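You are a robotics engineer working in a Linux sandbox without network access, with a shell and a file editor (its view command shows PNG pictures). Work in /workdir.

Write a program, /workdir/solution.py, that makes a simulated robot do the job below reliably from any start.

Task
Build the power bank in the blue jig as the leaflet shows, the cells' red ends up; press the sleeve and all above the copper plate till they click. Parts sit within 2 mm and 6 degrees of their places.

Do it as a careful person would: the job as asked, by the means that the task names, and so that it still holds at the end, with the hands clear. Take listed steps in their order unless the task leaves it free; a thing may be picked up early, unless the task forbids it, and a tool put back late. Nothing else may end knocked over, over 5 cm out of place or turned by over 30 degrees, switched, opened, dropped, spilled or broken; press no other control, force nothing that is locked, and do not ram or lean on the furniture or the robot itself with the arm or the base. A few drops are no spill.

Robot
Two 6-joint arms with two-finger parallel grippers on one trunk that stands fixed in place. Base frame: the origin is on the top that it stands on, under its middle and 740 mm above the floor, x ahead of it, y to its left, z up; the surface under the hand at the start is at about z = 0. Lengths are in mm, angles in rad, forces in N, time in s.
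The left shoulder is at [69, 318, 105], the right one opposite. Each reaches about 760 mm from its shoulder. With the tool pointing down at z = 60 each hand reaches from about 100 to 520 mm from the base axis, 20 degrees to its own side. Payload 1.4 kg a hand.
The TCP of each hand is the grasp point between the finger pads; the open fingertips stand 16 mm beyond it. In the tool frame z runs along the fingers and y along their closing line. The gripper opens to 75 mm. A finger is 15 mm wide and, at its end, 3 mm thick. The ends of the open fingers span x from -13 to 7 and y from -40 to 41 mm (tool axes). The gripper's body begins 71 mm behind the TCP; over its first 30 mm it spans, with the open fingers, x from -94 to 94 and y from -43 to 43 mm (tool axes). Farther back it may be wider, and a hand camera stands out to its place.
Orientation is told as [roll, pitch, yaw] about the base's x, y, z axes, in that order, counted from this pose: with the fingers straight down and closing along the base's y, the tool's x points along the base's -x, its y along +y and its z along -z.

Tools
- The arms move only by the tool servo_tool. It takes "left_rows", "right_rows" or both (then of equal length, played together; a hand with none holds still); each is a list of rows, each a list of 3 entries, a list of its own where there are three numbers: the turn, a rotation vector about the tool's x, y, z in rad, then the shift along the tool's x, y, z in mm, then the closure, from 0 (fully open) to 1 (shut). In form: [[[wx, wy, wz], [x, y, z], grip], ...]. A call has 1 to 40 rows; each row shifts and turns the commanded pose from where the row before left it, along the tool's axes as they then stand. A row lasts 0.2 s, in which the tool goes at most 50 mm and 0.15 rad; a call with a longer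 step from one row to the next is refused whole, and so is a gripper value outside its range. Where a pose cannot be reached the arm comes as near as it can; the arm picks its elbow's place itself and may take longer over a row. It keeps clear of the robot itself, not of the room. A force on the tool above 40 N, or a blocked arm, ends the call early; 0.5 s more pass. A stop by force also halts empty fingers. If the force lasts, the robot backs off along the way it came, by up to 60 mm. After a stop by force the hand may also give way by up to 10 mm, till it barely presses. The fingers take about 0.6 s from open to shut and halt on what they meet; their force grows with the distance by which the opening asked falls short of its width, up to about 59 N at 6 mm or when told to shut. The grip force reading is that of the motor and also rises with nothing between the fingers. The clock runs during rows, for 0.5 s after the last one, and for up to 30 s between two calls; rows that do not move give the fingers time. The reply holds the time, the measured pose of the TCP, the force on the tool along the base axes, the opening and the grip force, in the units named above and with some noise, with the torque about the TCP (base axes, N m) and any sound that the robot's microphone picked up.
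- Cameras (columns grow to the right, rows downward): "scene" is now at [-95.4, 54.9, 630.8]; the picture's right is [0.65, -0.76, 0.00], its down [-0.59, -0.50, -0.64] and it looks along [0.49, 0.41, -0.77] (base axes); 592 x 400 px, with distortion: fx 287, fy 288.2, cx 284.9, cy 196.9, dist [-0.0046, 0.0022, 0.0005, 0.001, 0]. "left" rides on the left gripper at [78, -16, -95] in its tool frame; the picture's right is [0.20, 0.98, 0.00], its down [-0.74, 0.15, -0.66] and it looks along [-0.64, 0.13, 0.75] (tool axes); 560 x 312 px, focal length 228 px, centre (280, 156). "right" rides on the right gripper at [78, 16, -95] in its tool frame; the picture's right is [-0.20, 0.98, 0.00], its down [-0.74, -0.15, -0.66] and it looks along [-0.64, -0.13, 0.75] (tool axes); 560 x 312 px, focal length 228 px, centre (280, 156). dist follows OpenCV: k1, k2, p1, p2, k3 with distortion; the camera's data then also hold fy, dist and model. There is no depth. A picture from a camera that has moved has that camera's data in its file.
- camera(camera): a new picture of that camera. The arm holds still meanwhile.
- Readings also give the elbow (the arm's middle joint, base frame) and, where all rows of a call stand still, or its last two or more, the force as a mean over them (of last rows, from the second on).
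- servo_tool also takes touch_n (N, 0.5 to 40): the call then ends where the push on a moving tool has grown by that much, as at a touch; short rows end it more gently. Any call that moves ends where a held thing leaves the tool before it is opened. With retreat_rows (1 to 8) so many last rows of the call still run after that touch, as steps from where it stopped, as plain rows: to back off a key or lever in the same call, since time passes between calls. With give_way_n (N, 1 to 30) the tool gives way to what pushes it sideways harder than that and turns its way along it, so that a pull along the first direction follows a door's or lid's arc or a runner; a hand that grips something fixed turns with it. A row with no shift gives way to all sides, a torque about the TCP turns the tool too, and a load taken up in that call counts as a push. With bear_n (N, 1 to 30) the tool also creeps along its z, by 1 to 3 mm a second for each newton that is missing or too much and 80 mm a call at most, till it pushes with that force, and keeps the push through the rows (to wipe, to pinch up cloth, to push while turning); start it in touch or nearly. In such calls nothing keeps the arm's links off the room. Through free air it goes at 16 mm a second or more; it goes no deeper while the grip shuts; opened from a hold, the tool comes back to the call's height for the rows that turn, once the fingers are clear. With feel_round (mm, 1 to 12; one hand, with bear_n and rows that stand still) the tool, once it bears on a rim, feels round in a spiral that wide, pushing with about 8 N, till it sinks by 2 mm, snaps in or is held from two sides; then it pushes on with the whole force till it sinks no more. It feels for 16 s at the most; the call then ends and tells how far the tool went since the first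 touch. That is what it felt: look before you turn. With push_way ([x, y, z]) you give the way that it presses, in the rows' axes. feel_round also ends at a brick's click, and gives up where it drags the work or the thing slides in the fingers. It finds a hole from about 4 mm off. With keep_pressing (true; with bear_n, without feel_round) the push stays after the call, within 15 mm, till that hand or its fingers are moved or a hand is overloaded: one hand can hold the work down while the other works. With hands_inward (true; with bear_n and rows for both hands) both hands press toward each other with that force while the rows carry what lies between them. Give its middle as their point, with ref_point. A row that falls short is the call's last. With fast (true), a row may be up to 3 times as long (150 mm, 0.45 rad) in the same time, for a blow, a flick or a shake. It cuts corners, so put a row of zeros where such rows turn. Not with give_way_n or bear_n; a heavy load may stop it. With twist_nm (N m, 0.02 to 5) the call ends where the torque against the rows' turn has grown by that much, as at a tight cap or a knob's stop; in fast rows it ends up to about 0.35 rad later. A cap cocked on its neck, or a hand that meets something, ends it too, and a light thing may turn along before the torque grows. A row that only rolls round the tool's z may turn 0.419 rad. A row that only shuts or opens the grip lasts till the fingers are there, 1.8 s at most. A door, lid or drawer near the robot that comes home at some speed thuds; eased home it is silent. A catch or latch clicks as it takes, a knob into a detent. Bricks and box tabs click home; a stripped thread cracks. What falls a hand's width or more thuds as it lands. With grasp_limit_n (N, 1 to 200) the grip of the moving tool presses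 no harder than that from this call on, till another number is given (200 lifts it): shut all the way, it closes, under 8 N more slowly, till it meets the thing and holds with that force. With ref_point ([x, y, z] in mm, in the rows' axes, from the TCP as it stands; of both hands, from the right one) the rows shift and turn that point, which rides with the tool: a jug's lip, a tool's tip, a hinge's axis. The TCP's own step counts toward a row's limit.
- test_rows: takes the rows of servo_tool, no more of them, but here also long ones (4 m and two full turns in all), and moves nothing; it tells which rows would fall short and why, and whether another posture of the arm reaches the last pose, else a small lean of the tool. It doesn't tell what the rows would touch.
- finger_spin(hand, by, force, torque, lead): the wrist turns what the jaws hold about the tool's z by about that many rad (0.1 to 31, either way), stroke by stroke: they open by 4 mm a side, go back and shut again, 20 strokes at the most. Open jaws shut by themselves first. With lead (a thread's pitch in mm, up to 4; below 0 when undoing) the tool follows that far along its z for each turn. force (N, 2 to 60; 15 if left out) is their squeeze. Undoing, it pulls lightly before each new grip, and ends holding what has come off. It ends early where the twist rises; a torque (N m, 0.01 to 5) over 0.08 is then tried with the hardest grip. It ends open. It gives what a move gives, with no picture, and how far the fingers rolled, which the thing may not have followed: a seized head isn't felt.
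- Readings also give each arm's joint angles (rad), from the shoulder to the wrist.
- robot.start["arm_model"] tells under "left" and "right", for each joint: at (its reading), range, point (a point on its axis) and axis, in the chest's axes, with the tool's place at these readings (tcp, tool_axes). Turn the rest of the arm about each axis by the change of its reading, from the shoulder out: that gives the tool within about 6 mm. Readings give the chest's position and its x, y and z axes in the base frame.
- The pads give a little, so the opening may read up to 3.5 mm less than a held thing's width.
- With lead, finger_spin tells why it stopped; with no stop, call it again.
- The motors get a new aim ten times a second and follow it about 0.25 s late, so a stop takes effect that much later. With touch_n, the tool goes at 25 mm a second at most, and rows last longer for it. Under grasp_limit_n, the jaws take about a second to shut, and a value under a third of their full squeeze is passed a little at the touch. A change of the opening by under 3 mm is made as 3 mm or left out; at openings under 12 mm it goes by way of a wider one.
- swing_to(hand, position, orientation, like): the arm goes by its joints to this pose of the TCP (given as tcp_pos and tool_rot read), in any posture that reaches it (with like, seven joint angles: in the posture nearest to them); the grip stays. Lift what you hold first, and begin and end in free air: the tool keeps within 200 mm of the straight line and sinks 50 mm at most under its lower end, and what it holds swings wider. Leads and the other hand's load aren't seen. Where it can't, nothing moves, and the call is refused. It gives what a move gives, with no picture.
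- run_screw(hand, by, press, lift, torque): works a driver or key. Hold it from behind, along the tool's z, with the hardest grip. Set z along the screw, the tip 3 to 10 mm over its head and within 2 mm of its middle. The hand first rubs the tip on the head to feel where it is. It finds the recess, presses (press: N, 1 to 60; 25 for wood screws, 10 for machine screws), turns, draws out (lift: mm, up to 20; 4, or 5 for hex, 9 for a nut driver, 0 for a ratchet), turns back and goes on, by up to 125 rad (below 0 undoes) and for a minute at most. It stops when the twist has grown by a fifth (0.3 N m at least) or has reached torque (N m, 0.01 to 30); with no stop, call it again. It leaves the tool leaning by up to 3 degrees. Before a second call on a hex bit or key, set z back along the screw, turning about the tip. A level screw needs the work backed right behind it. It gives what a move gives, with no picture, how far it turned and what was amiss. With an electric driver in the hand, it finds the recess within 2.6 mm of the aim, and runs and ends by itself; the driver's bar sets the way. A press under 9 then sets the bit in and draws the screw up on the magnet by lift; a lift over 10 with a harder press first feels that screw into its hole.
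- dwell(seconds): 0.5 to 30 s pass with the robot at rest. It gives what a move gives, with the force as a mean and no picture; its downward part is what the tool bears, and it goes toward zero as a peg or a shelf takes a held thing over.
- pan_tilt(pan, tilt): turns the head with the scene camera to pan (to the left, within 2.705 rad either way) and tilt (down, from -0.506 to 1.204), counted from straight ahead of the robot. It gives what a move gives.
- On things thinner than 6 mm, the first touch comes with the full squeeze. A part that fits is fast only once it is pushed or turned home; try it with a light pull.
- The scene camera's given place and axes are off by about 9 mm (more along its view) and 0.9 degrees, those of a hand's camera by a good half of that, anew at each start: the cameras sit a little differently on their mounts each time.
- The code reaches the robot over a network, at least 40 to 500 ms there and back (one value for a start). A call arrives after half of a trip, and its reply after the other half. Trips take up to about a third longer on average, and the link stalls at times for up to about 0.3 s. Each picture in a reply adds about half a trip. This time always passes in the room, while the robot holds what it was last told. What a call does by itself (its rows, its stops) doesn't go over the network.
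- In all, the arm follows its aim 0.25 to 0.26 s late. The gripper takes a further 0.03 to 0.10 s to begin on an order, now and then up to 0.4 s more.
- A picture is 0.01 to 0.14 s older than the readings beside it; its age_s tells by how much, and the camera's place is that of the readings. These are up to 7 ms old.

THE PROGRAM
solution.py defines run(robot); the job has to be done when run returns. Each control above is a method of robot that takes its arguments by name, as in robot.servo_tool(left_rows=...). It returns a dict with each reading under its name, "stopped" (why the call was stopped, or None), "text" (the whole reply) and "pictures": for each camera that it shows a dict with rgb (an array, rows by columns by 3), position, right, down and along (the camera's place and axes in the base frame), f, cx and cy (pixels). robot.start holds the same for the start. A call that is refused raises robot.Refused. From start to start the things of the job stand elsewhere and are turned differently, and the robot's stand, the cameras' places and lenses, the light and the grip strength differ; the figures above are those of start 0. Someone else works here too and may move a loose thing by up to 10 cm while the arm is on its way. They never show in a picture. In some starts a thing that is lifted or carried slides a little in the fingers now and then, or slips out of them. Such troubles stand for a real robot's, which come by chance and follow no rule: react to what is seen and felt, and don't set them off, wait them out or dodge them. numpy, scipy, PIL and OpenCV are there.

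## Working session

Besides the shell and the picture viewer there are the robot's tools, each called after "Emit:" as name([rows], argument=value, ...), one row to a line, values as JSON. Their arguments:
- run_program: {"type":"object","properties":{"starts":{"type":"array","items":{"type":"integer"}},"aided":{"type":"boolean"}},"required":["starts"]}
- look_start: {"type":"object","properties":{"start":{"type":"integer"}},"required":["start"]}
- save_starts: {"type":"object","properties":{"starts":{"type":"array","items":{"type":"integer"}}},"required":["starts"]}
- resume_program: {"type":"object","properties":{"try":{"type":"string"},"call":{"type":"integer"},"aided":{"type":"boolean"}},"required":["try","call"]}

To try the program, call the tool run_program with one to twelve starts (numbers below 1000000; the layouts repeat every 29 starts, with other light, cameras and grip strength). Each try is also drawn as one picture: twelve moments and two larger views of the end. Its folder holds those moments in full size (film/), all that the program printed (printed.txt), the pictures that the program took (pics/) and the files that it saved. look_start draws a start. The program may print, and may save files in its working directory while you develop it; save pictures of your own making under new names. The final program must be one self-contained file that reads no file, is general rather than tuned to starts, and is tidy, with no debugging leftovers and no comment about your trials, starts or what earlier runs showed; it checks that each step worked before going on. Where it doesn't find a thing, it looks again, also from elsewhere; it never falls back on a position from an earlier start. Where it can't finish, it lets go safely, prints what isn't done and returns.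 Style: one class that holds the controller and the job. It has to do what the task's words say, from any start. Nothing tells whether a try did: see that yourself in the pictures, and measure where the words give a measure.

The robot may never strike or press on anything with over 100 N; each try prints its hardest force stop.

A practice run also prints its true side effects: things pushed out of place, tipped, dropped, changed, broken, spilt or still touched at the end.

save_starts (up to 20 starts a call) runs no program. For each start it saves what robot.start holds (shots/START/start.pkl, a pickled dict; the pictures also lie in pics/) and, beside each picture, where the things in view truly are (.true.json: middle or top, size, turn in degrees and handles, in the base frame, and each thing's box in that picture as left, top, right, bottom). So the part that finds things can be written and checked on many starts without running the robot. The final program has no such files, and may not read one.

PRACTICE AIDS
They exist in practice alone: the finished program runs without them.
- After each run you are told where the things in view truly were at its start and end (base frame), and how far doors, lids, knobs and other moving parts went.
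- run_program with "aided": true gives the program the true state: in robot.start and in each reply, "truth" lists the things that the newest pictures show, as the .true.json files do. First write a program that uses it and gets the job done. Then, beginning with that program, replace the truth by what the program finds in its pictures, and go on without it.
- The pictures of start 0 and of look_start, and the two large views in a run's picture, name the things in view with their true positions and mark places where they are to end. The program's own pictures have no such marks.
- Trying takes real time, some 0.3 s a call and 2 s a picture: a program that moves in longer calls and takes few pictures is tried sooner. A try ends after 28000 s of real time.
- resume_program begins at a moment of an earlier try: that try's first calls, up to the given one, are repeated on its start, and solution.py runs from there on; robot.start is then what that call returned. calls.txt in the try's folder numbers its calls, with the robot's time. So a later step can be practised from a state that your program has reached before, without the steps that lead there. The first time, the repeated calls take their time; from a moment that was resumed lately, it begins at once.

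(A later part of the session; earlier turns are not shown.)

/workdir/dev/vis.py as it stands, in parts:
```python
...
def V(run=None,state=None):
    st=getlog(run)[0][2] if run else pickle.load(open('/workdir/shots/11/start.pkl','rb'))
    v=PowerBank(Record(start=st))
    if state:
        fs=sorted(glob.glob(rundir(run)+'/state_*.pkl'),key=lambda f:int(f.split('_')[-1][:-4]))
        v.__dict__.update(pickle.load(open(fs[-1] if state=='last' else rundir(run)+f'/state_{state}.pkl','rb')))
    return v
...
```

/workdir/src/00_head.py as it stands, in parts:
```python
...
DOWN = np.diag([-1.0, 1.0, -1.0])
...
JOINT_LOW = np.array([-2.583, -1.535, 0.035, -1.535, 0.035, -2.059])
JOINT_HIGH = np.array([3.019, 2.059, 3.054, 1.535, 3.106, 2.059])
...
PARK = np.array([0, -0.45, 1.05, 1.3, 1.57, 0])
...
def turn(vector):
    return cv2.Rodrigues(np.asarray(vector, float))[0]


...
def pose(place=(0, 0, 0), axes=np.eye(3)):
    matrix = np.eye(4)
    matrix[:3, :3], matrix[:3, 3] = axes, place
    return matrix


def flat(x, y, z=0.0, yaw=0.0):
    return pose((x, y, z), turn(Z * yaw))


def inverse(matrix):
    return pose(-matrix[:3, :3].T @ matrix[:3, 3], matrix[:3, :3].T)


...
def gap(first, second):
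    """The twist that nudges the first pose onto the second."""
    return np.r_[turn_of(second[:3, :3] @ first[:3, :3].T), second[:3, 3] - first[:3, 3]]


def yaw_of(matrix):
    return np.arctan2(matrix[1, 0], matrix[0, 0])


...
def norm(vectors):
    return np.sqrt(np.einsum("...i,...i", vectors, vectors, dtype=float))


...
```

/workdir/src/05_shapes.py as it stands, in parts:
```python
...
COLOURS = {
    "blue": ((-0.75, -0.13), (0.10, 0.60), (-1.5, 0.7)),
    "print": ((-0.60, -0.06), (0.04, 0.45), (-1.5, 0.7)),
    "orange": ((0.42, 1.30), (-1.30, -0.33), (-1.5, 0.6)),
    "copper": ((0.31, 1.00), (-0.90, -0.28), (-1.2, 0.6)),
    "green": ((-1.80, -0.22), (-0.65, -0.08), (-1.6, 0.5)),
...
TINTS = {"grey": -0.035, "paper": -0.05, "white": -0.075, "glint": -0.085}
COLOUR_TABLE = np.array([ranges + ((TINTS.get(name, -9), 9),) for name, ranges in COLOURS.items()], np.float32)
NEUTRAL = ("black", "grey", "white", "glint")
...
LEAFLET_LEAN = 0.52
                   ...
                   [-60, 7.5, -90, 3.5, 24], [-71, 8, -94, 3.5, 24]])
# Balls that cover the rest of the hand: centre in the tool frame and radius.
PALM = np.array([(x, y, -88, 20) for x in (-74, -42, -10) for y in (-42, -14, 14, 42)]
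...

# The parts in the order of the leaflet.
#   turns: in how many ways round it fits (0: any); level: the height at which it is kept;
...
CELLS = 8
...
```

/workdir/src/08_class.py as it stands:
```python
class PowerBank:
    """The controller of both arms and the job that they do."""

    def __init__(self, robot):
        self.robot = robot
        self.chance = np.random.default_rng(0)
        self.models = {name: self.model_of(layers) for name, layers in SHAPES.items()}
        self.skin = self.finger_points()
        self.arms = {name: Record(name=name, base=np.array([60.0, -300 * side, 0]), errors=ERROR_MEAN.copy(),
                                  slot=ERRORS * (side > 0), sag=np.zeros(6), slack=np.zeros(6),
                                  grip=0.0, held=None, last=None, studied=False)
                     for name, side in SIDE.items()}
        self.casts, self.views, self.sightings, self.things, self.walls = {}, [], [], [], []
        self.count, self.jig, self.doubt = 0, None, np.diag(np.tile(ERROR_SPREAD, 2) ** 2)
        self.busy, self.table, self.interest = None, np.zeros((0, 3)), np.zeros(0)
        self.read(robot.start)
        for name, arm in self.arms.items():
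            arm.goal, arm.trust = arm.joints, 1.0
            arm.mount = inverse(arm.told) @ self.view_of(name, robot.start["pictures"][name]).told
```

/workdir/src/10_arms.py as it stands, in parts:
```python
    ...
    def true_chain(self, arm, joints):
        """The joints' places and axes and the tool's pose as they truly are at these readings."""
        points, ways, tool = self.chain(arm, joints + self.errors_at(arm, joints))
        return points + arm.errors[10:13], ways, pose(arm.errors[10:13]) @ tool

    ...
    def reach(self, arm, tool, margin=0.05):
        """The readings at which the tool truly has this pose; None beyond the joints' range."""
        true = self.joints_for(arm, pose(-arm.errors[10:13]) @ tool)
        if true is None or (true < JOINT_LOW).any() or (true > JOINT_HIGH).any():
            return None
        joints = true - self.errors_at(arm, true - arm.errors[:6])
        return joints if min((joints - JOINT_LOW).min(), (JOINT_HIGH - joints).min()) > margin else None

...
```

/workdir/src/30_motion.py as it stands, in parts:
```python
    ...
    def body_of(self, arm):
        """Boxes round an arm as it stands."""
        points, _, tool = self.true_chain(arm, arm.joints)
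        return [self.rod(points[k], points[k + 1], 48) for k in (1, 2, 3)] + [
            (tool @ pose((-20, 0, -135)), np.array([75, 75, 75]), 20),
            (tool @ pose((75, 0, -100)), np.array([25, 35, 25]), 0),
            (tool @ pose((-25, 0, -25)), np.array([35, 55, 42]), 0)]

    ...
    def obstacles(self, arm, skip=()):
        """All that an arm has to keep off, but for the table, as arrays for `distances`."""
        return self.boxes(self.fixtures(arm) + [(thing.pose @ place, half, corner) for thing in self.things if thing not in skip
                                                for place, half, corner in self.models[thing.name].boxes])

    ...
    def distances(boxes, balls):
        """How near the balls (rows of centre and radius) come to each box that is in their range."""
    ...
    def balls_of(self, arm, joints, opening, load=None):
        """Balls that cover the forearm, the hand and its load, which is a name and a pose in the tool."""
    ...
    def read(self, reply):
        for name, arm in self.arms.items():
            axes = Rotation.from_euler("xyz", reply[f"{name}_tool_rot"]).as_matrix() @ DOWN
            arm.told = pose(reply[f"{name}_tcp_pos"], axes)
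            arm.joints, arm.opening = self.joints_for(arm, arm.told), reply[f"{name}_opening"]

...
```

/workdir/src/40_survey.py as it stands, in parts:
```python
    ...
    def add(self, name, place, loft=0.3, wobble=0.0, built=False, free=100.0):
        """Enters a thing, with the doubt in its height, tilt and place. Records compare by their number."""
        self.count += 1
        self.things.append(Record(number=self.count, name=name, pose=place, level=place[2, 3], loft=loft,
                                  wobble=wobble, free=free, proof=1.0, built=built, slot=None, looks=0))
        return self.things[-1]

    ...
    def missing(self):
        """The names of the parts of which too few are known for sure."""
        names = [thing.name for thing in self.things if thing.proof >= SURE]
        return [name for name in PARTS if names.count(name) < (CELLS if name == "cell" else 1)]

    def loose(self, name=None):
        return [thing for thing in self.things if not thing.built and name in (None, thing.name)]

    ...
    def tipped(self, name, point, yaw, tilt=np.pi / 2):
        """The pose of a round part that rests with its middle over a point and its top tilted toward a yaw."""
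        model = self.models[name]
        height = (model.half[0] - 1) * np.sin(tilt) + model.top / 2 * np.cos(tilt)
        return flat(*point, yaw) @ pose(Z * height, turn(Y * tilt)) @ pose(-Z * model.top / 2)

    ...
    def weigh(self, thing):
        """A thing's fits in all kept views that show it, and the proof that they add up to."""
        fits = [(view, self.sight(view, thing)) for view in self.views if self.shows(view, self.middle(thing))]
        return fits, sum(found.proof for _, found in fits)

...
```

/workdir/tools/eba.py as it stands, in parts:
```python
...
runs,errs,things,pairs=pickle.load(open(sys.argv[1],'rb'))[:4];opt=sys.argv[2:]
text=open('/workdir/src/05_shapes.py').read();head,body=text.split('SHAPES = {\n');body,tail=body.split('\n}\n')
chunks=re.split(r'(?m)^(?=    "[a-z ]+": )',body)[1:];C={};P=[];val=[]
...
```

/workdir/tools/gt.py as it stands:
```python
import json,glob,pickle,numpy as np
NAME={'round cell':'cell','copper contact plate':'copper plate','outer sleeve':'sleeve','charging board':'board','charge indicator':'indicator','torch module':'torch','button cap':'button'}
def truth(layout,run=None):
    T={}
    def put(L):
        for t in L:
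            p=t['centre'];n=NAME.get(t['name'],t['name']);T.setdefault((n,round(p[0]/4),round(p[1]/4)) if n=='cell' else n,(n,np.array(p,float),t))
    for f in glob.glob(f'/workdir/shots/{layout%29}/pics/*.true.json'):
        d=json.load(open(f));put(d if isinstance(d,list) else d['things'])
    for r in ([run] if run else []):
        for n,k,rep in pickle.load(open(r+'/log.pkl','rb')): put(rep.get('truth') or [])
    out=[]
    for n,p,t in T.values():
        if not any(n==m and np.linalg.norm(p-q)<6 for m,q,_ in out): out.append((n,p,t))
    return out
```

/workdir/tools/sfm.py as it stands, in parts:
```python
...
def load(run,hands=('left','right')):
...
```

View /workdir/runs/012_start29/film.png

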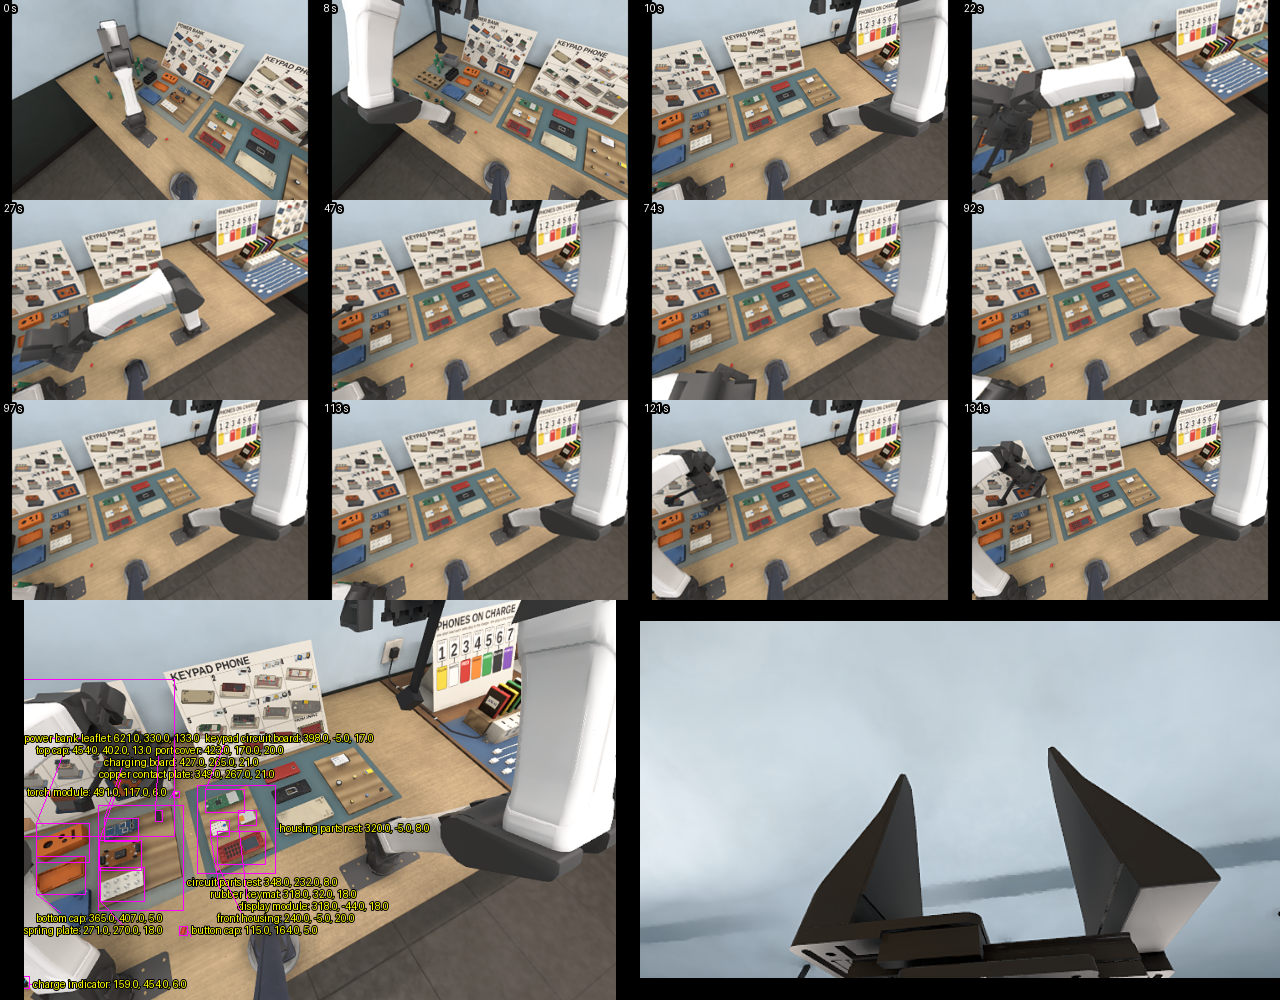

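```bash
cd /workdir && cat runs/012_start29/calls.txt | tail -8; tail -3 runs/012_start29/log.txt | cut -c1-1500; python - <<'E'
import pickle
L=pickle.load(open('runs/012_start29/log.pkl','rb'))
for n,k,r in L[-3:]:
    print(n,{a:b for a,b in k.items() if 'rows' not in a}); print(r.get('text')); print([x for x in r.keys()])
E
```

```text
44 121.0 s servo_tool
45 121.0 s camera
46 125.6 s servo_tool
47 125.6 s camera
48 131.7 s servo_tool
49 131.7 s camera
50 134.3 s servo_tool
51 134.4 s camera
rack 0.24 0.17 [213.05 599.51   0.03]
[('jig', [252.0, 415.0, 7.0], 1.0), ('foot', [60.0, 300.0, 2.0], 1.0), ('foot', [60.0, -300.0, 2.0], 1.0), ('cell frame', [358.0, 505.0, 36.0], 1.0), ('cell', [143.0, 402.0, 32.0], 1.0), ('cell', [141.0, 513.0, 33.0], 0.7), ('bottom cap', [358.0, 413.0, 5.0], 1.0), ('top cap', [448.0, 410.0, 12.0], 1.0), ('indicator', [152.0, 455.0, 9.0], 0.52), ('cell', [337.0, 601.0, 32.0], 1.0), ('torch', [376.0, 472.0, 1.0], 0.21), ('copper plate', [343.0, 272.0, 21.0], 0.83), ('port cover', [93.0, 290.0, 20.0], 0.21), ('spring plate', [265.0, 274.0, 17.0], 1.0), ('port cover', [105.0, 325.0, 20.0], 0.39), ('torch', [38.0, 205.0, 9.0], 0.09), ('button', [107.0, 166.0, 12.0], 0.59), ('torch', [583.0, 549.0, 9.0], 0.05), ('sleeve', [453.0, 586.0, 32.0], 0.53), ('cell', [389.0, 618.0, 32.0], 1.0), ('cell', [380.0, 666.0, 32.0], 1.0), ('cell', [430.0, 695.0, 33.0], 0.85), ('cell', [85.0, 577.0, 33.0], 0.59), ('cell', [107.0, 754.0, 33.0], 0.69), ('port cover', [418.0, 175.0, 20.0], 1.0), ('board', [421.0, 271.0, 22.0], 0.79), ('torch', [488.0, 122.0, 6.0], 0.7), ('rack', [213.0, 600.0, 10.0], 1.0), ('tray', [343.0, 237.0, 4.0], 1.0)]
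== MARK 51 end cpu 36 wall 172
camera {'camera': 'left'}
taken
['stopped', 'text', 'taken', 'truth', 'pictures']
servo_tool {}
clock: 134.3
left_tcp_pos: [447.2, 152.4, 121.6]
left_tool_rot: [0.138, -0.347, -1.012]
left_force: [8.2, -2.7, 2.0]
left_moment: [0.04, 0.1, -0.09]
left_opening: 75.0
left_gripper_force: 0.1
left_joint angles: [0.389, 0.351, 0.0, 1.429, 0.998, 1.485, -0.585]
left_elbow: [161.9, 258.1, 353.0]
right_tcp_pos: [265.6, -300.7, 460.5]
right_tool_rot: [-0.017, -1.252, 0.009]
right_force: [-0.3, -0.8, -0.1]
right_moment: [-0.02, -0.04, 0.07]
right_opening: 75.0
right_gripper_force: 0.0
right_joint angles: [0.012, -0.461, 0.0, 1.059, 1.29, 1.592, 0.002]
right_elbow: [-37.0, -301.0, 342.1]
left joints allow a turn about the tool's z of: [1.396, -2.793]
chest position: [0.0, -0.1, 105.1]
chest axes: [[1.0, 0.0, 0.0], [0.0, 1.0, 0.0], [0.0, 0.0, 1.0]]
head pan, tilt: [-0.45, 0.949]
['stopped', 'text', 'clock', 'left_tcp_pos', 'left_tool_rot', 'left_force', 'left_moment', 'left_opening', 'left_gripper_force', 'left_joint angles', 'left_elbow', 'right_tcp_pos', 'right_tool_rot', 'right_force', 'right_moment', 'right_opening', 'right_gripper_force', 'right_joint angles', 'right_elbow', "left joints allow a turn about the tool's z of", 'chest position', 'chest axes', 'head pan, tilt', 'truth', 'pictures']
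camera {'camera': 'left'}
taken
['stopped', 'text', 'taken', 'truth', 'pictures']
```

```bash
cd /workdir && python - <<'E'
import sys,json,glob; sys.path.insert(0,'tools')
from gt import truth
import collections
for L in range(29):
    T=truth(L); c=collections.Counter(n for n,p,t in T)
    print(L,len(T),{k:v for k,v in c.items() if k=='cell'},[k for k in ['bottom cap','spring plate','cell frame','sleeve','copper plate','board','button','torch','indicator','top cap','port cover'] if k not in c], sorted(set(c)-{'bottom cap','spring plate','cell frame','cell','sleeve','copper plate','board','button','torch','indicator','top cap','port cover'})[:6])
E
cat tools/replay.py | head -40; cat tools/rep.py
```

```text
0 16 {'cell': 7} ['top cap', 'port cover'] []
1 16 {'cell': 7} ['top cap', 'port cover'] []
2 16 {'cell': 8} ['torch', 'top cap', 'port cover'] []
3 16 {'cell': 8} ['button', 'top cap', 'port cover'] []
4 16 {'cell': 7} ['top cap', 'port cover'] []
5 16 {'cell': 8} ['button', 'top cap', 'port cover'] []
6 16 {'cell': 8} ['button', 'top cap', 'port cover'] []
7 16 {'cell': 8} ['button', 'top cap', 'port cover'] []
8 16 {'cell': 8} ['button', 'top cap', 'port cover'] []
9 16 {'cell': 8} ['button', 'top cap', 'port cover'] []
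10 16 {'cell': 8} ['torch', 'top cap', 'port cover'] []
11 16 {'cell': 8} ['button', 'top cap', 'port cover'] []
12 16 {'cell': 8} ['button', 'top cap', 'port cover'] []
13 16 {'cell': 8} ['button', 'top cap', 'port cover'] []
14 16 {'cell': 8} ['button', 'top cap', 'port cover'] []
15 16 {'cell': 7} ['top cap', 'port cover'] []
16 16 {'cell': 8} ['button', 'top cap', 'port cover'] []
17 16 {'cell': 8} ['button', 'top cap', 'port cover'] []
18 16 {'cell': 8} ['button', 'top cap', 'port cover'] []
19 16 {'cell': 8} ['button', 'top cap', 'port cover'] []
20 16 {'cell': 7} ['top cap', 'port cover'] []
21 16 {'cell': 8} ['button', 'top cap', 'port cover'] []
22 16 {'cell': 7} ['top cap', 'port cover'] []
23 16 {'cell': 8} ['button', 'top cap', 'port cover'] []
24 16 {'cell': 8} ['button', 'top cap', 'port cover'] []
25 16 {'cell': 8} ['button', 'torch', 'indicator'] []
26 16 {'cell': 8} ['torch', 'top cap', 'port cover'] []
27 16 {'cell': 8} ['button', 'top cap', 'port cover'] []
28 16 {'cell': 8} ['button', 'top cap', 'port cover'] []
"""replay.py run [v] : offline survey on logged pictures"""
exec(open('/workdir/dev/vis.py').read());exec(open('/workdir/tools/gt.py').read())
def replay(run,study=5,upto=99):
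    v=V(run);W=loadviews(v,run,True);S=[w for w in W if w.camera=='scene'];H=[w for w in W if w.camera!='scene']
    for a in v.arms.values(): a.joints=PARK
    v.jig=v.find_jig(S);v.walls=v.find_walls(S,0);n={h:[] for h in SIDE};first=None
    for w in H[:upto]:
        VERB[0] and print('PIC',w.name,w.camera)
        for a in v.arms.values(): a.joints=w.joints if a.name==w.camera else PARK
        v.place_view(w);v.mask_fingers(w);n[w.camera].append(w)
        if len(n[w.camera])<=study:
            v.learn(w)
            if min(map(len,n.values()))==study:
                for a in v.arms.values(): v.add('foot',pose(a.base),.5,built=True,free=.01)
                for u in n[w.camera]+n['left' if w.camera=='right' else 'right'][:study]:
                    VERB[0] and print('RE',u.name,u.camera)
                    for a in v.arms.values(): a.joints=u.joints if a.name==u.camera else PARK
                    v.rescan(u)
        elif min(map(len,n.values()))>=study: v.scan(w)
        if first is None and not v.missing(): first=w.k
    return v,W,first
def report(run,v,first):
    T=truth(int(rundir(run).split('start')[-1]),rundir(run));used=set();out=[];E=[]
    A=[(p[:2],v.middle(x)[:2]) for n,p,t in T for x in v.things if x.name==n and x.proof>.4 and norm(v.middle(x)-p)<35]
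    M=cv2.estimateAffinePartial2D(np.float32([a for a,b in A]),np.float32([b for a,b in A]),ransacReprojThreshold=4)[0];print('gauge deg %.2f'%np.degrees(np.arctan2(M[1,0],M[0,0])),'scale %.3f'%np.hypot(M[0,0],M[1,0]),'at mast',M[:,2])
    T=[(n,np.r_[M@np.r_[p[:2],1],p[2]],t) for n,p,t in T]
    for n,p,t in T:
        c=[(norm(v.middle(x)-p),x) for x in v.things if x.name==n];d,x=min(c,key=lambda e:e[0],default=(999,None))
        if d>20: out.append(f'MISS {n} {p} tilt {t["tilt"]}');continue
        used.add(x.number);E.append(v.middle(x)-p);til=np.degrees(np.arccos(x.pose[2,2]))
        if x.proof<.5 or abs(til-t['tilt'])>10 or (PARTS[n].turns and abs(wrap(np.degrees(yaw_of(x.pose))-t['yaw']-90*(n=='port cover')*0,360/PARTS[n].turns))>4): out.append(f'{n} proof {x.proof:.2f} tilt {til:.0f}/{t["tilt"]} yaw {np.degrees(yaw_of(x.pose)):.0f}/{t["yaw"]}')
    E=np.array(E);print(run,'complete at',first,'missing',v.missing(),'err mean',E.mean(0),'sd',E.std(0),'max',np.abs(E-E.mean(0)).max(0),'cpu %.0f'%time.process_time())
    for o in out+[f'extra {x.name} {v.middle(x).round()} {x.proof:.2f} up {x.pose[2,2]:.1f}' for x in v.things if x.number not in used and x.name in PARTS and not (x.proof>.8 and x.name not in [n for n,_,_ in T])]: print('    ',o)
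if __name__=='__main__' and len(sys.argv)>1:
    VERB[0]='v' in sys.argv
    for run in [a for a in sys.argv[1:] if a!='v']:
        v,W,first=replay(run,7 if run.startswith('010') else 5);report(run,v,first)
        for a in v.arms.values(): print('   ERR',np.degrees(a.errors[:13]),a.errors[13:])
        print('     walls',[(p[:3,3].round(),np.round(h[1])) for p,h,c in v.walls],'jig',v.jig.pose[:2,3])
"""rep.py run... : the things in a run's last state against the truth"""
args=__import__('sys').argv[1:];__import__('sys').argv=['x']
exec(open('/workdir/tools/replay.py').read())
for run in args:
    v=V(run,'last');report(run,v,None)
    for a in v.arms.values(): print('   ERR',np.degrees(a.errors[:13]),a.errors[13:])
```

```bash
cd /workdir && python - <<'E'
import re
p='src/05_shapes.py'; s=open(p).read()
i=s.index('# The parts in the order of the leaflet.')
s=s[:i]+'''

def kind_of(turns, level, cues, width, tip, on, seat, entry, click=False):
    """What the job needs to know of a part.

    turns: in how many ways round it fits (0: any); level: the height at which it is kept;
    cues: colour, height and size of the patches that give it away;
    width: across which it is held; tip: the fingertips' height on it;
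    on, seat: the part that guides it and its place on that; entry: how deep it is guided."""
    return Record(turns=turns, level=level, cues=cues, width=width, tip=tip, on=on, seat=seat,
                  entry=entry, click=click)


# The parts in the order of the leaflet.
PARTS = {
    "bottom cap": kind_of(2, 0, [("orange", 4, 75)], 56, 1.5, "jig", (0, 0, 10.5), 3.0),
    "spring plate": kind_of(2, 16, [("white", 1, 62)], 45, -1.5, "bottom cap", (0, 0, 2.0), 8.2),
    "cell frame": kind_of(2, 0, [("black", 25, 80)], 45.3, 20, "bottom cap", (0, 0, 3.2), 7.0),
    "cell": kind_of(0, 0, [("red", 65, 9), ("green", 32, 30)], 18.3, 53, "cell frame", (0, 0, 3.8), 34.2),
    "sleeve": kind_of(2, 0, [("grey", 35, 85)], 56, 40, "bottom cap", (0, 0, 6.0), 4.2, True),
    "copper plate": kind_of(2, 16, [("copper", 1, 50)], 44.7, -1.5, "cell frame", (0, 0, 68.8), 4.5),
    "board": kind_of(1, 16, [("blue", 2, 45)], 40, -1.5, "copper plate", (0, 0, 7.0), 2.0, True),
    "button": kind_of(0, 0, [("red", 7, 12)], 10, 5, "board", (11.1, -10, 1.6), 2.4, True),
    "torch": kind_of(0, 0, [("glint", 12, 10)], 13, 4.5, "board", (5.1, 8.1, 1.6), 2.4, True),
    "indicator": kind_of(0, 0, [("cyan", 12, 9), ("black", 7, 18)], 20, 4.5, "board", (-25.1, 0, 1.6), 2.4, True),
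    "top cap": kind_of(1, 0, [("orange", 18, 80)], 56, 9, "sleeve", (0, 0, 62.0), 3.6, True),
    "port cover": kind_of(2, 16, [("black", 7, 22)], 13, 4.0, "top cap", (30.8, 0, 19.5), 5.5, True),
}
HOLES = [(x, y, 0) for x in (-32.4, -10.8, 10.8, 32.4) for y in (10.8, -10.8)]  # of the cell frame
BEARERS = ("jig", "bottom cap", "rack", "tray", "foot")  # on which small parts may lie
'''
s=s.replace('''for name, ranges in COLOURS.items()], np.float32)''','''for name, ranges in COLOURS.items()], np.float32)''')
open(p,'w').write(s)
p='src/40_survey.py'; s=open(p).read()
s=s.replace('(CELLS if name == "cell" else 1)','(len(HOLES) if name == "cell" else 1)')
open(p,'w').write(s)
p='src/30_motion.py'; s=open(p).read()
s=s.replace('''        """Boxes round an arm as it stands."""
        points, _, tool = self.true_chain(arm, arm.joints)''','''        """Boxes round an arm while it is parked."""
        points, _, tool = self.true_chain(arm, PARK)''')
open(p,'w').write(s)
p='src/00_head.py'; s=open(p).read()
s=s.replace('''def inverse(matrix):''','''def raised(matrix, height):
    return pose(Z * height) @ matrix


def inverse(matrix):''')
open(p,'w').write(s)
E
cat > src/45_plan.py <<'E'

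    # ------------------------------------------------------------------ planning

    @staticmethod
    def lying(thing):
        return thing.pose[2, 2] < 0.5

    def spins(self, name, place):
        """The poses in which a part is the same as in this one and a hand can close on it level."""
        turns = PARTS[name].turns or (24 if place[2, 2] > 0.97 else 2)
        spins = [place @ flat(0, 0, 0, 2 * np.pi * k / turns) for k in range(turns)]
        if name == "button" and place[2, 2] < 0.5:
            spins += [spin @ pose(Z * self.models[name].top, DOWN) for spin in spins]
        return spins

    def grasps(self, thing):
        """The ways to hold a part: the tool's pose on it, the width held and what speaks against it."""
        part, lying = PARTS[thing.name], self.lying(thing)
        tip = self.models[thing.name].top / 2 - 5.5 if lying else part.tip
        holds = [(flat(0, 0, tip, np.pi / 2 * (thing.name == "port cover")), part.width, 0)]
        if thing.name == "bottom cap":
            holds += [(flat(0, y, 2.5), 5, 12) for y in (-25.5, 25.5)]
        if part.turns == 1:
            holds += [(flat(0, 0, tip, np.pi), part.width, 0)]
        tilts = {50: 0, 57: 0, 65: 3} if lying else {0: 0, 8: 0.5, 16: 2, 24: 5, 32: 10}
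        grasps = []
        for (place, width, cost), (tilt, more) in itertools.product(holds, tilts.items()):
            for angle in np.radians(sorted({-tilt, tilt})):
                tool = place @ pose(Z * 6 * abs(np.sin(angle)), turn(Y * angle) @ DOWN) @ pose(-TIP)
                grasps.append(Record(tool=tool, width=width, cost=cost + more * (1 + (part.level > 0))))
        return sorted(grasps, key=lambda grasp: grasp.cost)

    def strain(self, arm, tool, rise):
        """What speaks against an arm's being at a pose and rising straight from it."""
        postures = [self.reach(arm, raised(tool, height), 0.03) for height in (-4, rise)]
        if postures[0] is None or postures[1] is None:
            return np.inf
        margins = np.minimum(postures - JOINT_LOW, JOINT_HIGH - postures).min(0)
        return 10 * np.maximum(0.25 - margins, 0).sum() + norm(tool[:3, 3] - arm.base) / 150 + abs(postures[0][5])

    def clearance(self, arm, tool, opening, boxes, heights):
        """The least room of the empty hand at some heights over a pose."""
        rooms = []
        for joints in (self.reach(arm, raised(tool, height), 0.0) for height in heights):
            if joints is not None:
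                balls = self.balls_of(arm, joints, opening)
                rooms += [self.distances(boxes, balls).min(), (balls[:, 2] - balls[:, 3] + 5 * (balls[:, 3] == 0)).min() - 2]
        return min(rooms, default=-99)

    def cheapest(self, arm, places, grasp, rise, weigh):
        """The best of a part's poses for a grasp, by their cost, the arm's strain and a dearer weighing."""
        offers = [(cost + self.strain(arm, place @ grasp.tool, rise), place) for cost, place in places]
        best = Record(cost=np.inf)
        for cost, place in sorted(offers, key=lambda offer: offer[0]):
            if cost < best.cost:
                more, opening = weigh(place @ grasp.tool)
                if cost + more < best.cost:
                    best = Record(cost=cost + more, place=place, opening=opening)
        return best

    def weigh_pick(self, arm, tool, width, boxes):
        """What speaks against bringing open fingers down round a width, and the best opening for it."""
        rooms = {}
        for opening in (min(width + extra, 75) for extra in (17, 11, 7)):
            rooms[opening] = self.clearance(arm, tool, opening, boxes, (2.5, 10, 25, 55))
            if not -7 < rooms[opening] < (opening - width) / 2 - 3.5:
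                break
        opening = max(rooms, key=rooms.get)
        return (0.6 * max(6 - rooms[opening], 0) ** 2 if rooms[opening] > 1 else np.inf), opening

    def stop_over(self, arm, tool, width, boxes):
        """How far over a pose the hand has to stay for its fingers to be free of all that stands there."""
        heights = (height for height in np.r_[0:8:1.0, 8:25:2.0]
                   if self.clearance(arm, tool, width + 3, boxes, (height + 0.5,)) > 0.3)
        return next(heights, np.inf)

    def weigh_put(self, arm, tool, width, boxes, slack):
        """What speaks against letting go of a part at most `slack` over its place, and the opening for it."""
        height = self.stop_over(arm, tool, width, boxes)
        room = self.clearance(arm, tool, width + 7, boxes, height + np.array([4, 15, 40])) if height <= slack else -1
        return (0.3 * height + 0.4 * max(4 - room, 0) ** 2 if room > 0.5 else np.inf), width + 7

    def plan(self, thing, targets, rise, slack, arms=None):
        """The best arm, grasp and pair of poses to take a part to one of some targets, or None."""
        best = Record(cost=np.inf)
        for arm in arms or self.arms.values():
            boxes, without = self.obstacles(arm), self.obstacles(arm, [thing])
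            starts = [(sum(6 for name, tool in self.failures if name == arm.name and norm(gap(tool, place) * (30, 30, 30, 1, 1, 1)) < 12), place)
                      for place in self.spins(thing.name, thing.pose)]
            for grasp in self.grasps(thing):
                cost = grasp.cost + (arm is not self.busy)
                if cost + 2 < best.cost:
                    pick = self.cheapest(arm, starts, grasp, 15, lambda tool: self.weigh_pick(arm, tool, grasp.width, boxes))
                    if cost + pick.cost + 1 < best.cost:
                        put = self.cheapest(arm, targets, grasp, rise, lambda tool: self.weigh_put(arm, tool, grasp.width, without, slack))
                        if cost + pick.cost + put.cost < best.cost:
                            best = Record(cost=cost + pick.cost + put.cost, arm=arm, grasp=grasp, pick=pick, put=put)
        return best if best.cost < np.inf else None

    def built(self, name):
        return next(thing for thing in self.things if thing.built and thing.name == name)

    def seat_of(self, name, hole=(0, 0, 0)):
        return self.built(PARTS[name].on).pose @ pose(np.add(PARTS[name].seat, hole))

    def stack_top(self):
        return max(thing.pose[2, 3] + self.models[thing.name].top for thing in self.stack)

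    def plan_seating(self, thing, seat):
        """A plan that takes a part straight to its seat, or None."""
        if self.lying(thing):
            return None
        rise = max(self.stack_top() - seat[2, 3] if thing.name in ("cell", "sleeve") else 0, PARTS[thing.name].entry) + 10
        targets = [(0, place) for place in self.spins(thing.name, seat)]
        return self.plan(thing, targets, rise, max(PARTS[thing.name].entry - 1.5, 0))
E
python - <<'E'
p='/workdir/src/05_shapes.py'; s=open(p).read()
s=s.replace('# Balls that cover the rest','TIP = np.array([1.0, 0, 16])  # midway between the fingertips\n# Balls that cover the rest')
open(p,'w').write(s)
p='/workdir/src/08_class.py'; s=open(p).read()
s=s.replace("        self.read(robot.start)","        self.stack, self.failures = [], []\n        self.read(robot.start)")
open(p,'w').write(s)
E
cat > tools/plans.py <<'E'
"""plans.py layouts... : planner on true layouts"""
exec(open('/workdir/dev/vis.py').read());exec(open('/workdir/tools/gt.py').read())
def world(L):
    v=V();T=truth(L)
    for a in v.arms.values(): a.errors[:]=0
    for n,p,t in T:
        til=np.radians(t['tilt']);yaw=np.radians(t['yaw'])
        if til>.3: pl=v.tipped(n,p*(1,1,0),yaw+np.pi/2,til)
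        else: pl=flat(p[0],p[1],PARTS[n].level if PARTS[n].level or v.models[n].radius>15 else p[2]-v.models[n].top/2,yaw)
        v.add(n,pl)
    c=v.loose('copper plate')[0].pose;c=flat(*c[:2,3],0,yaw_of(c))
    v.jig=v.add('jig',c@flat(-139,-95),built=True);v.stack=[v.jig]
    v.add('tray',c@flat(35,0),built=True);v.add('rack',v.jig.pose@flat(-185,15),built=True)
    if not v.loose('top cap'): v.add('top cap',v.jig.pose@flat(0,195))
    if not v.loose('port cover'): v.add('port cover',c@flat(95,78,16))
    for a in v.arms.values(): v.add('foot',pose(a.base),built=True)
    x,y=v.jig.pose[:2,3]
    v.walls=[(pose((0,y+570+500,0)),(2000,500,2000),0),(v.jig.pose@flat(80,275,0,np.pi/2)@pose(axes=turn(Y*LEAFLET_LEAN))@pose((60,0,140)),(60,200,200),0)]
    return v
def desc(pl):
    t=pl.grasp.tool;til=np.degrees(np.arctan2(t[0,2]+t[1,2],-t[2,2]))
    return f'{pl.arm.name[0]}{til:+.0f}:{pl.cost:.0f}'+('W' if pl.grasp.width==5 else '')
if __name__=='__main__':
  for L in map(int,sys.argv[1:]):
    v=world(L);out=[];t0=time.process_time()
    for name in PARTS:
        for hole in (HOLES if name=='cell' else [(0,0,0)]):
            seat=v.seat_of(name,hole);pl=None;c=v.loose(name)
            for th in sorted(c,key=lambda t:norm(t.pose[:3,3]-seat[:3,3])):
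                pl=v.plan_seating(th,seat)
                if pl: break
            out.append(name.split()[0][:5]+' '+(desc(pl) if pl else 'none' if not c else 'LYING' if v.lying(th) else 'FAIL'+str(th.pose[:2,3].round())))
            if c: v.things.remove(th)
            v.stack.append(v.add(name,seat,built=True))
            if pl: v.busy=pl.arm
    print(L,v.jig.pose[:2,3].round(),'%.0fs'%(time.process_time()-t0),' | '.join(out),flush=True)
E
python tools/plans.py 0 2
```

```text
0 [259. 409.] 3s botto l+0:7 | sprin l+0:7 | cell l+0:5 | cell l+8:5 | cell l+8:7 | cell l+16:10 | cell l+8:9 | cell l+16:8 | cell l+24:14 | cell l+8:10 | cell none | sleev l+16:11 | coppe l+0:6 | board l+0:7 | butto LYING | torch l+8:6 | indic l+0:3 | top l+0:6 | port l+0:6
2 [210. -47.] 6s botto FAIL[337.  18.] | sprin FAIL[ 242. -183.] | cell FAIL[357. 307.] | cell r+8:9 | cell r+0:8 | cell l+8:7 | cell l+16:11 | cell l+16:9 | cell l+16:10 | cell l+16:8 | cell l-16:14 | sleev l+8:9 | coppe r+0:7 | board r+0:6 | butto LYING | torch none | indic r+8:4 | top r+0:7 | port r+0:6
```

```bash
cd /workdir && cat > /tmp/t.py <<'E'
import sys; sys.argv=['x']
exec(open('/workdir/tools/plans.py').read())
v=world(2)
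for t in v.things: print(t.name,t.pose[:3,3].round(),np.degrees(yaw_of(t.pose)).round())
w=V('012_start31','last'); print([ (t.name,t.pose[:3,3].round(),np.degrees(yaw_of(t.pose)).round()) for t in w.things if t.name in('jig','bottom cap','top cap','port cover','rack','copper plate')])
th=v.loose('bottom cap')[0];seat=v.seat_of('bottom cap')
for arm in v.arms.values():
  B=v.obstacles(arm);W=v.obstacles(arm,[th])
  for g in v.grasps(th)[:5]:
    for s in v.spins(th.name,th.pose): print(arm.name,'pick',v.strain(arm,s@g.tool,15),v.weigh_pick(arm,s@g.tool,g.width,B))
    for s in v.spins(th.name,seat): print(arm.name,'put',v.strain(arm,s@g.tool,15),v.weigh_put(arm,s@g.tool,g.width,W,1.5),v.stop_over(arm,s@g.tool,g.width,W))
E
python /tmp/t.py | head -60
```

```text
bottom cap [337.  18.   0.] -94.0
spring plate [ 242. -183.   16.] -84.0
cell frame [357. 307.   0.] 88.0
cell [347. 193.   0.] 12.0
cell [139. -66.   0.] -118.0
cell [ 98. 138.   0.] 143.0
cell [167. 326.   0.] -171.0
cell [427. 268.   0.] -83.0
cell [390. 166.   0.] -14.0
cell [349. 147.   0.] -80.0
cell [190. -36.   0.] 170.0
copper plate [ 319. -175.   16.] -84.0
sleeve [460. 175.   0.] -90.0
board [ 397. -167.   16.] -84.0
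indicator [ 171. -191.    0.] 48.0
button [ 460. -145.    5.] -45.0
jig [210. -47.   0.] -84.0
tray [ 323. -210.    0.] -84.0
rack [206. 139.   0.] -84.0
top cap [404. -26.   0.] -84.0
port cover [ 407. -261.   16.] -84.0
foot [ 60. 300.   0.] 0.0
foot [  60. -300.    0.] 0.0
[('jig', array([264.,  13.,   0.]), np.float64(-89.0)), ('bottom cap', array([342.,  23.,  -0.]), np.float64(87.0)), ('copper plate', array([ 327., -171.,   17.]), np.float64(96.0)), ('port cover', array([ 100., -277.,   14.]), np.float64(0.0)), ('port cover', array([ 413., -257.,   15.]), np.float64(96.0)), ('top cap', array([448., -11.,  -1.]), np.float64(-97.0)), ('rack', array([261., 199.,   0.]), np.float64(-89.0))]
left pick 3.409424573263989 (inf, 63)
left pick inf (inf, 73)
left put 2.803195934624407 (np.float64(0.0), 63) 0.0
left put inf (inf, 63) inf
left pick 3.4388232482093777 (inf, 63)
left pick inf (inf, 73)
left put 2.8042441675101863 (np.float64(0.0), 63) 0.0
left put inf (inf, 63) inf
left pick 3.6495172290129245 (inf, 63)
left pick inf (inf, 73)
left put 3.8387209834224176 (np.float64(0.0), 63) 0.0
left put inf (inf, 63) inf
left pick 3.463179310494004 (inf, 63)
left pick inf (inf, 73)
left put 2.8019874220313277 (np.float64(0.0), 63) 0.0
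left put inf (inf, 63) inf
left pick 5.3344710382523 (inf, 63)
left pick inf (inf, 73)
left put inf (inf, 63) inf
left put inf (inf, 63) inf
right pick inf (inf, 73)
right pick 3.4068447332809217 (inf, 63)
right put inf (inf, 63) inf
right put 2.5350213142750935 (np.float64(0.0), 63) 0.0
right pick inf (inf, 73)
right pick 3.4233129011629764 (inf, 63)
right put inf (inf, 63) inf
right put 2.5632095164584587 (np.float64(0.0), 63) 0.0
right pick inf (inf, 73)
right pick 5.361558495310402 (inf, 63)
right put inf (inf, 63) inf
right put 2.505561490575545 (np.float64(0.0), 63) 0.0
right pick inf (inf, 73)
right pick 3.4339323928916063 (inf, 63)
right put inf (inf, 63) inf
right put 2.5887901695477242 (np.float64(0.0), 63) 0.0
```

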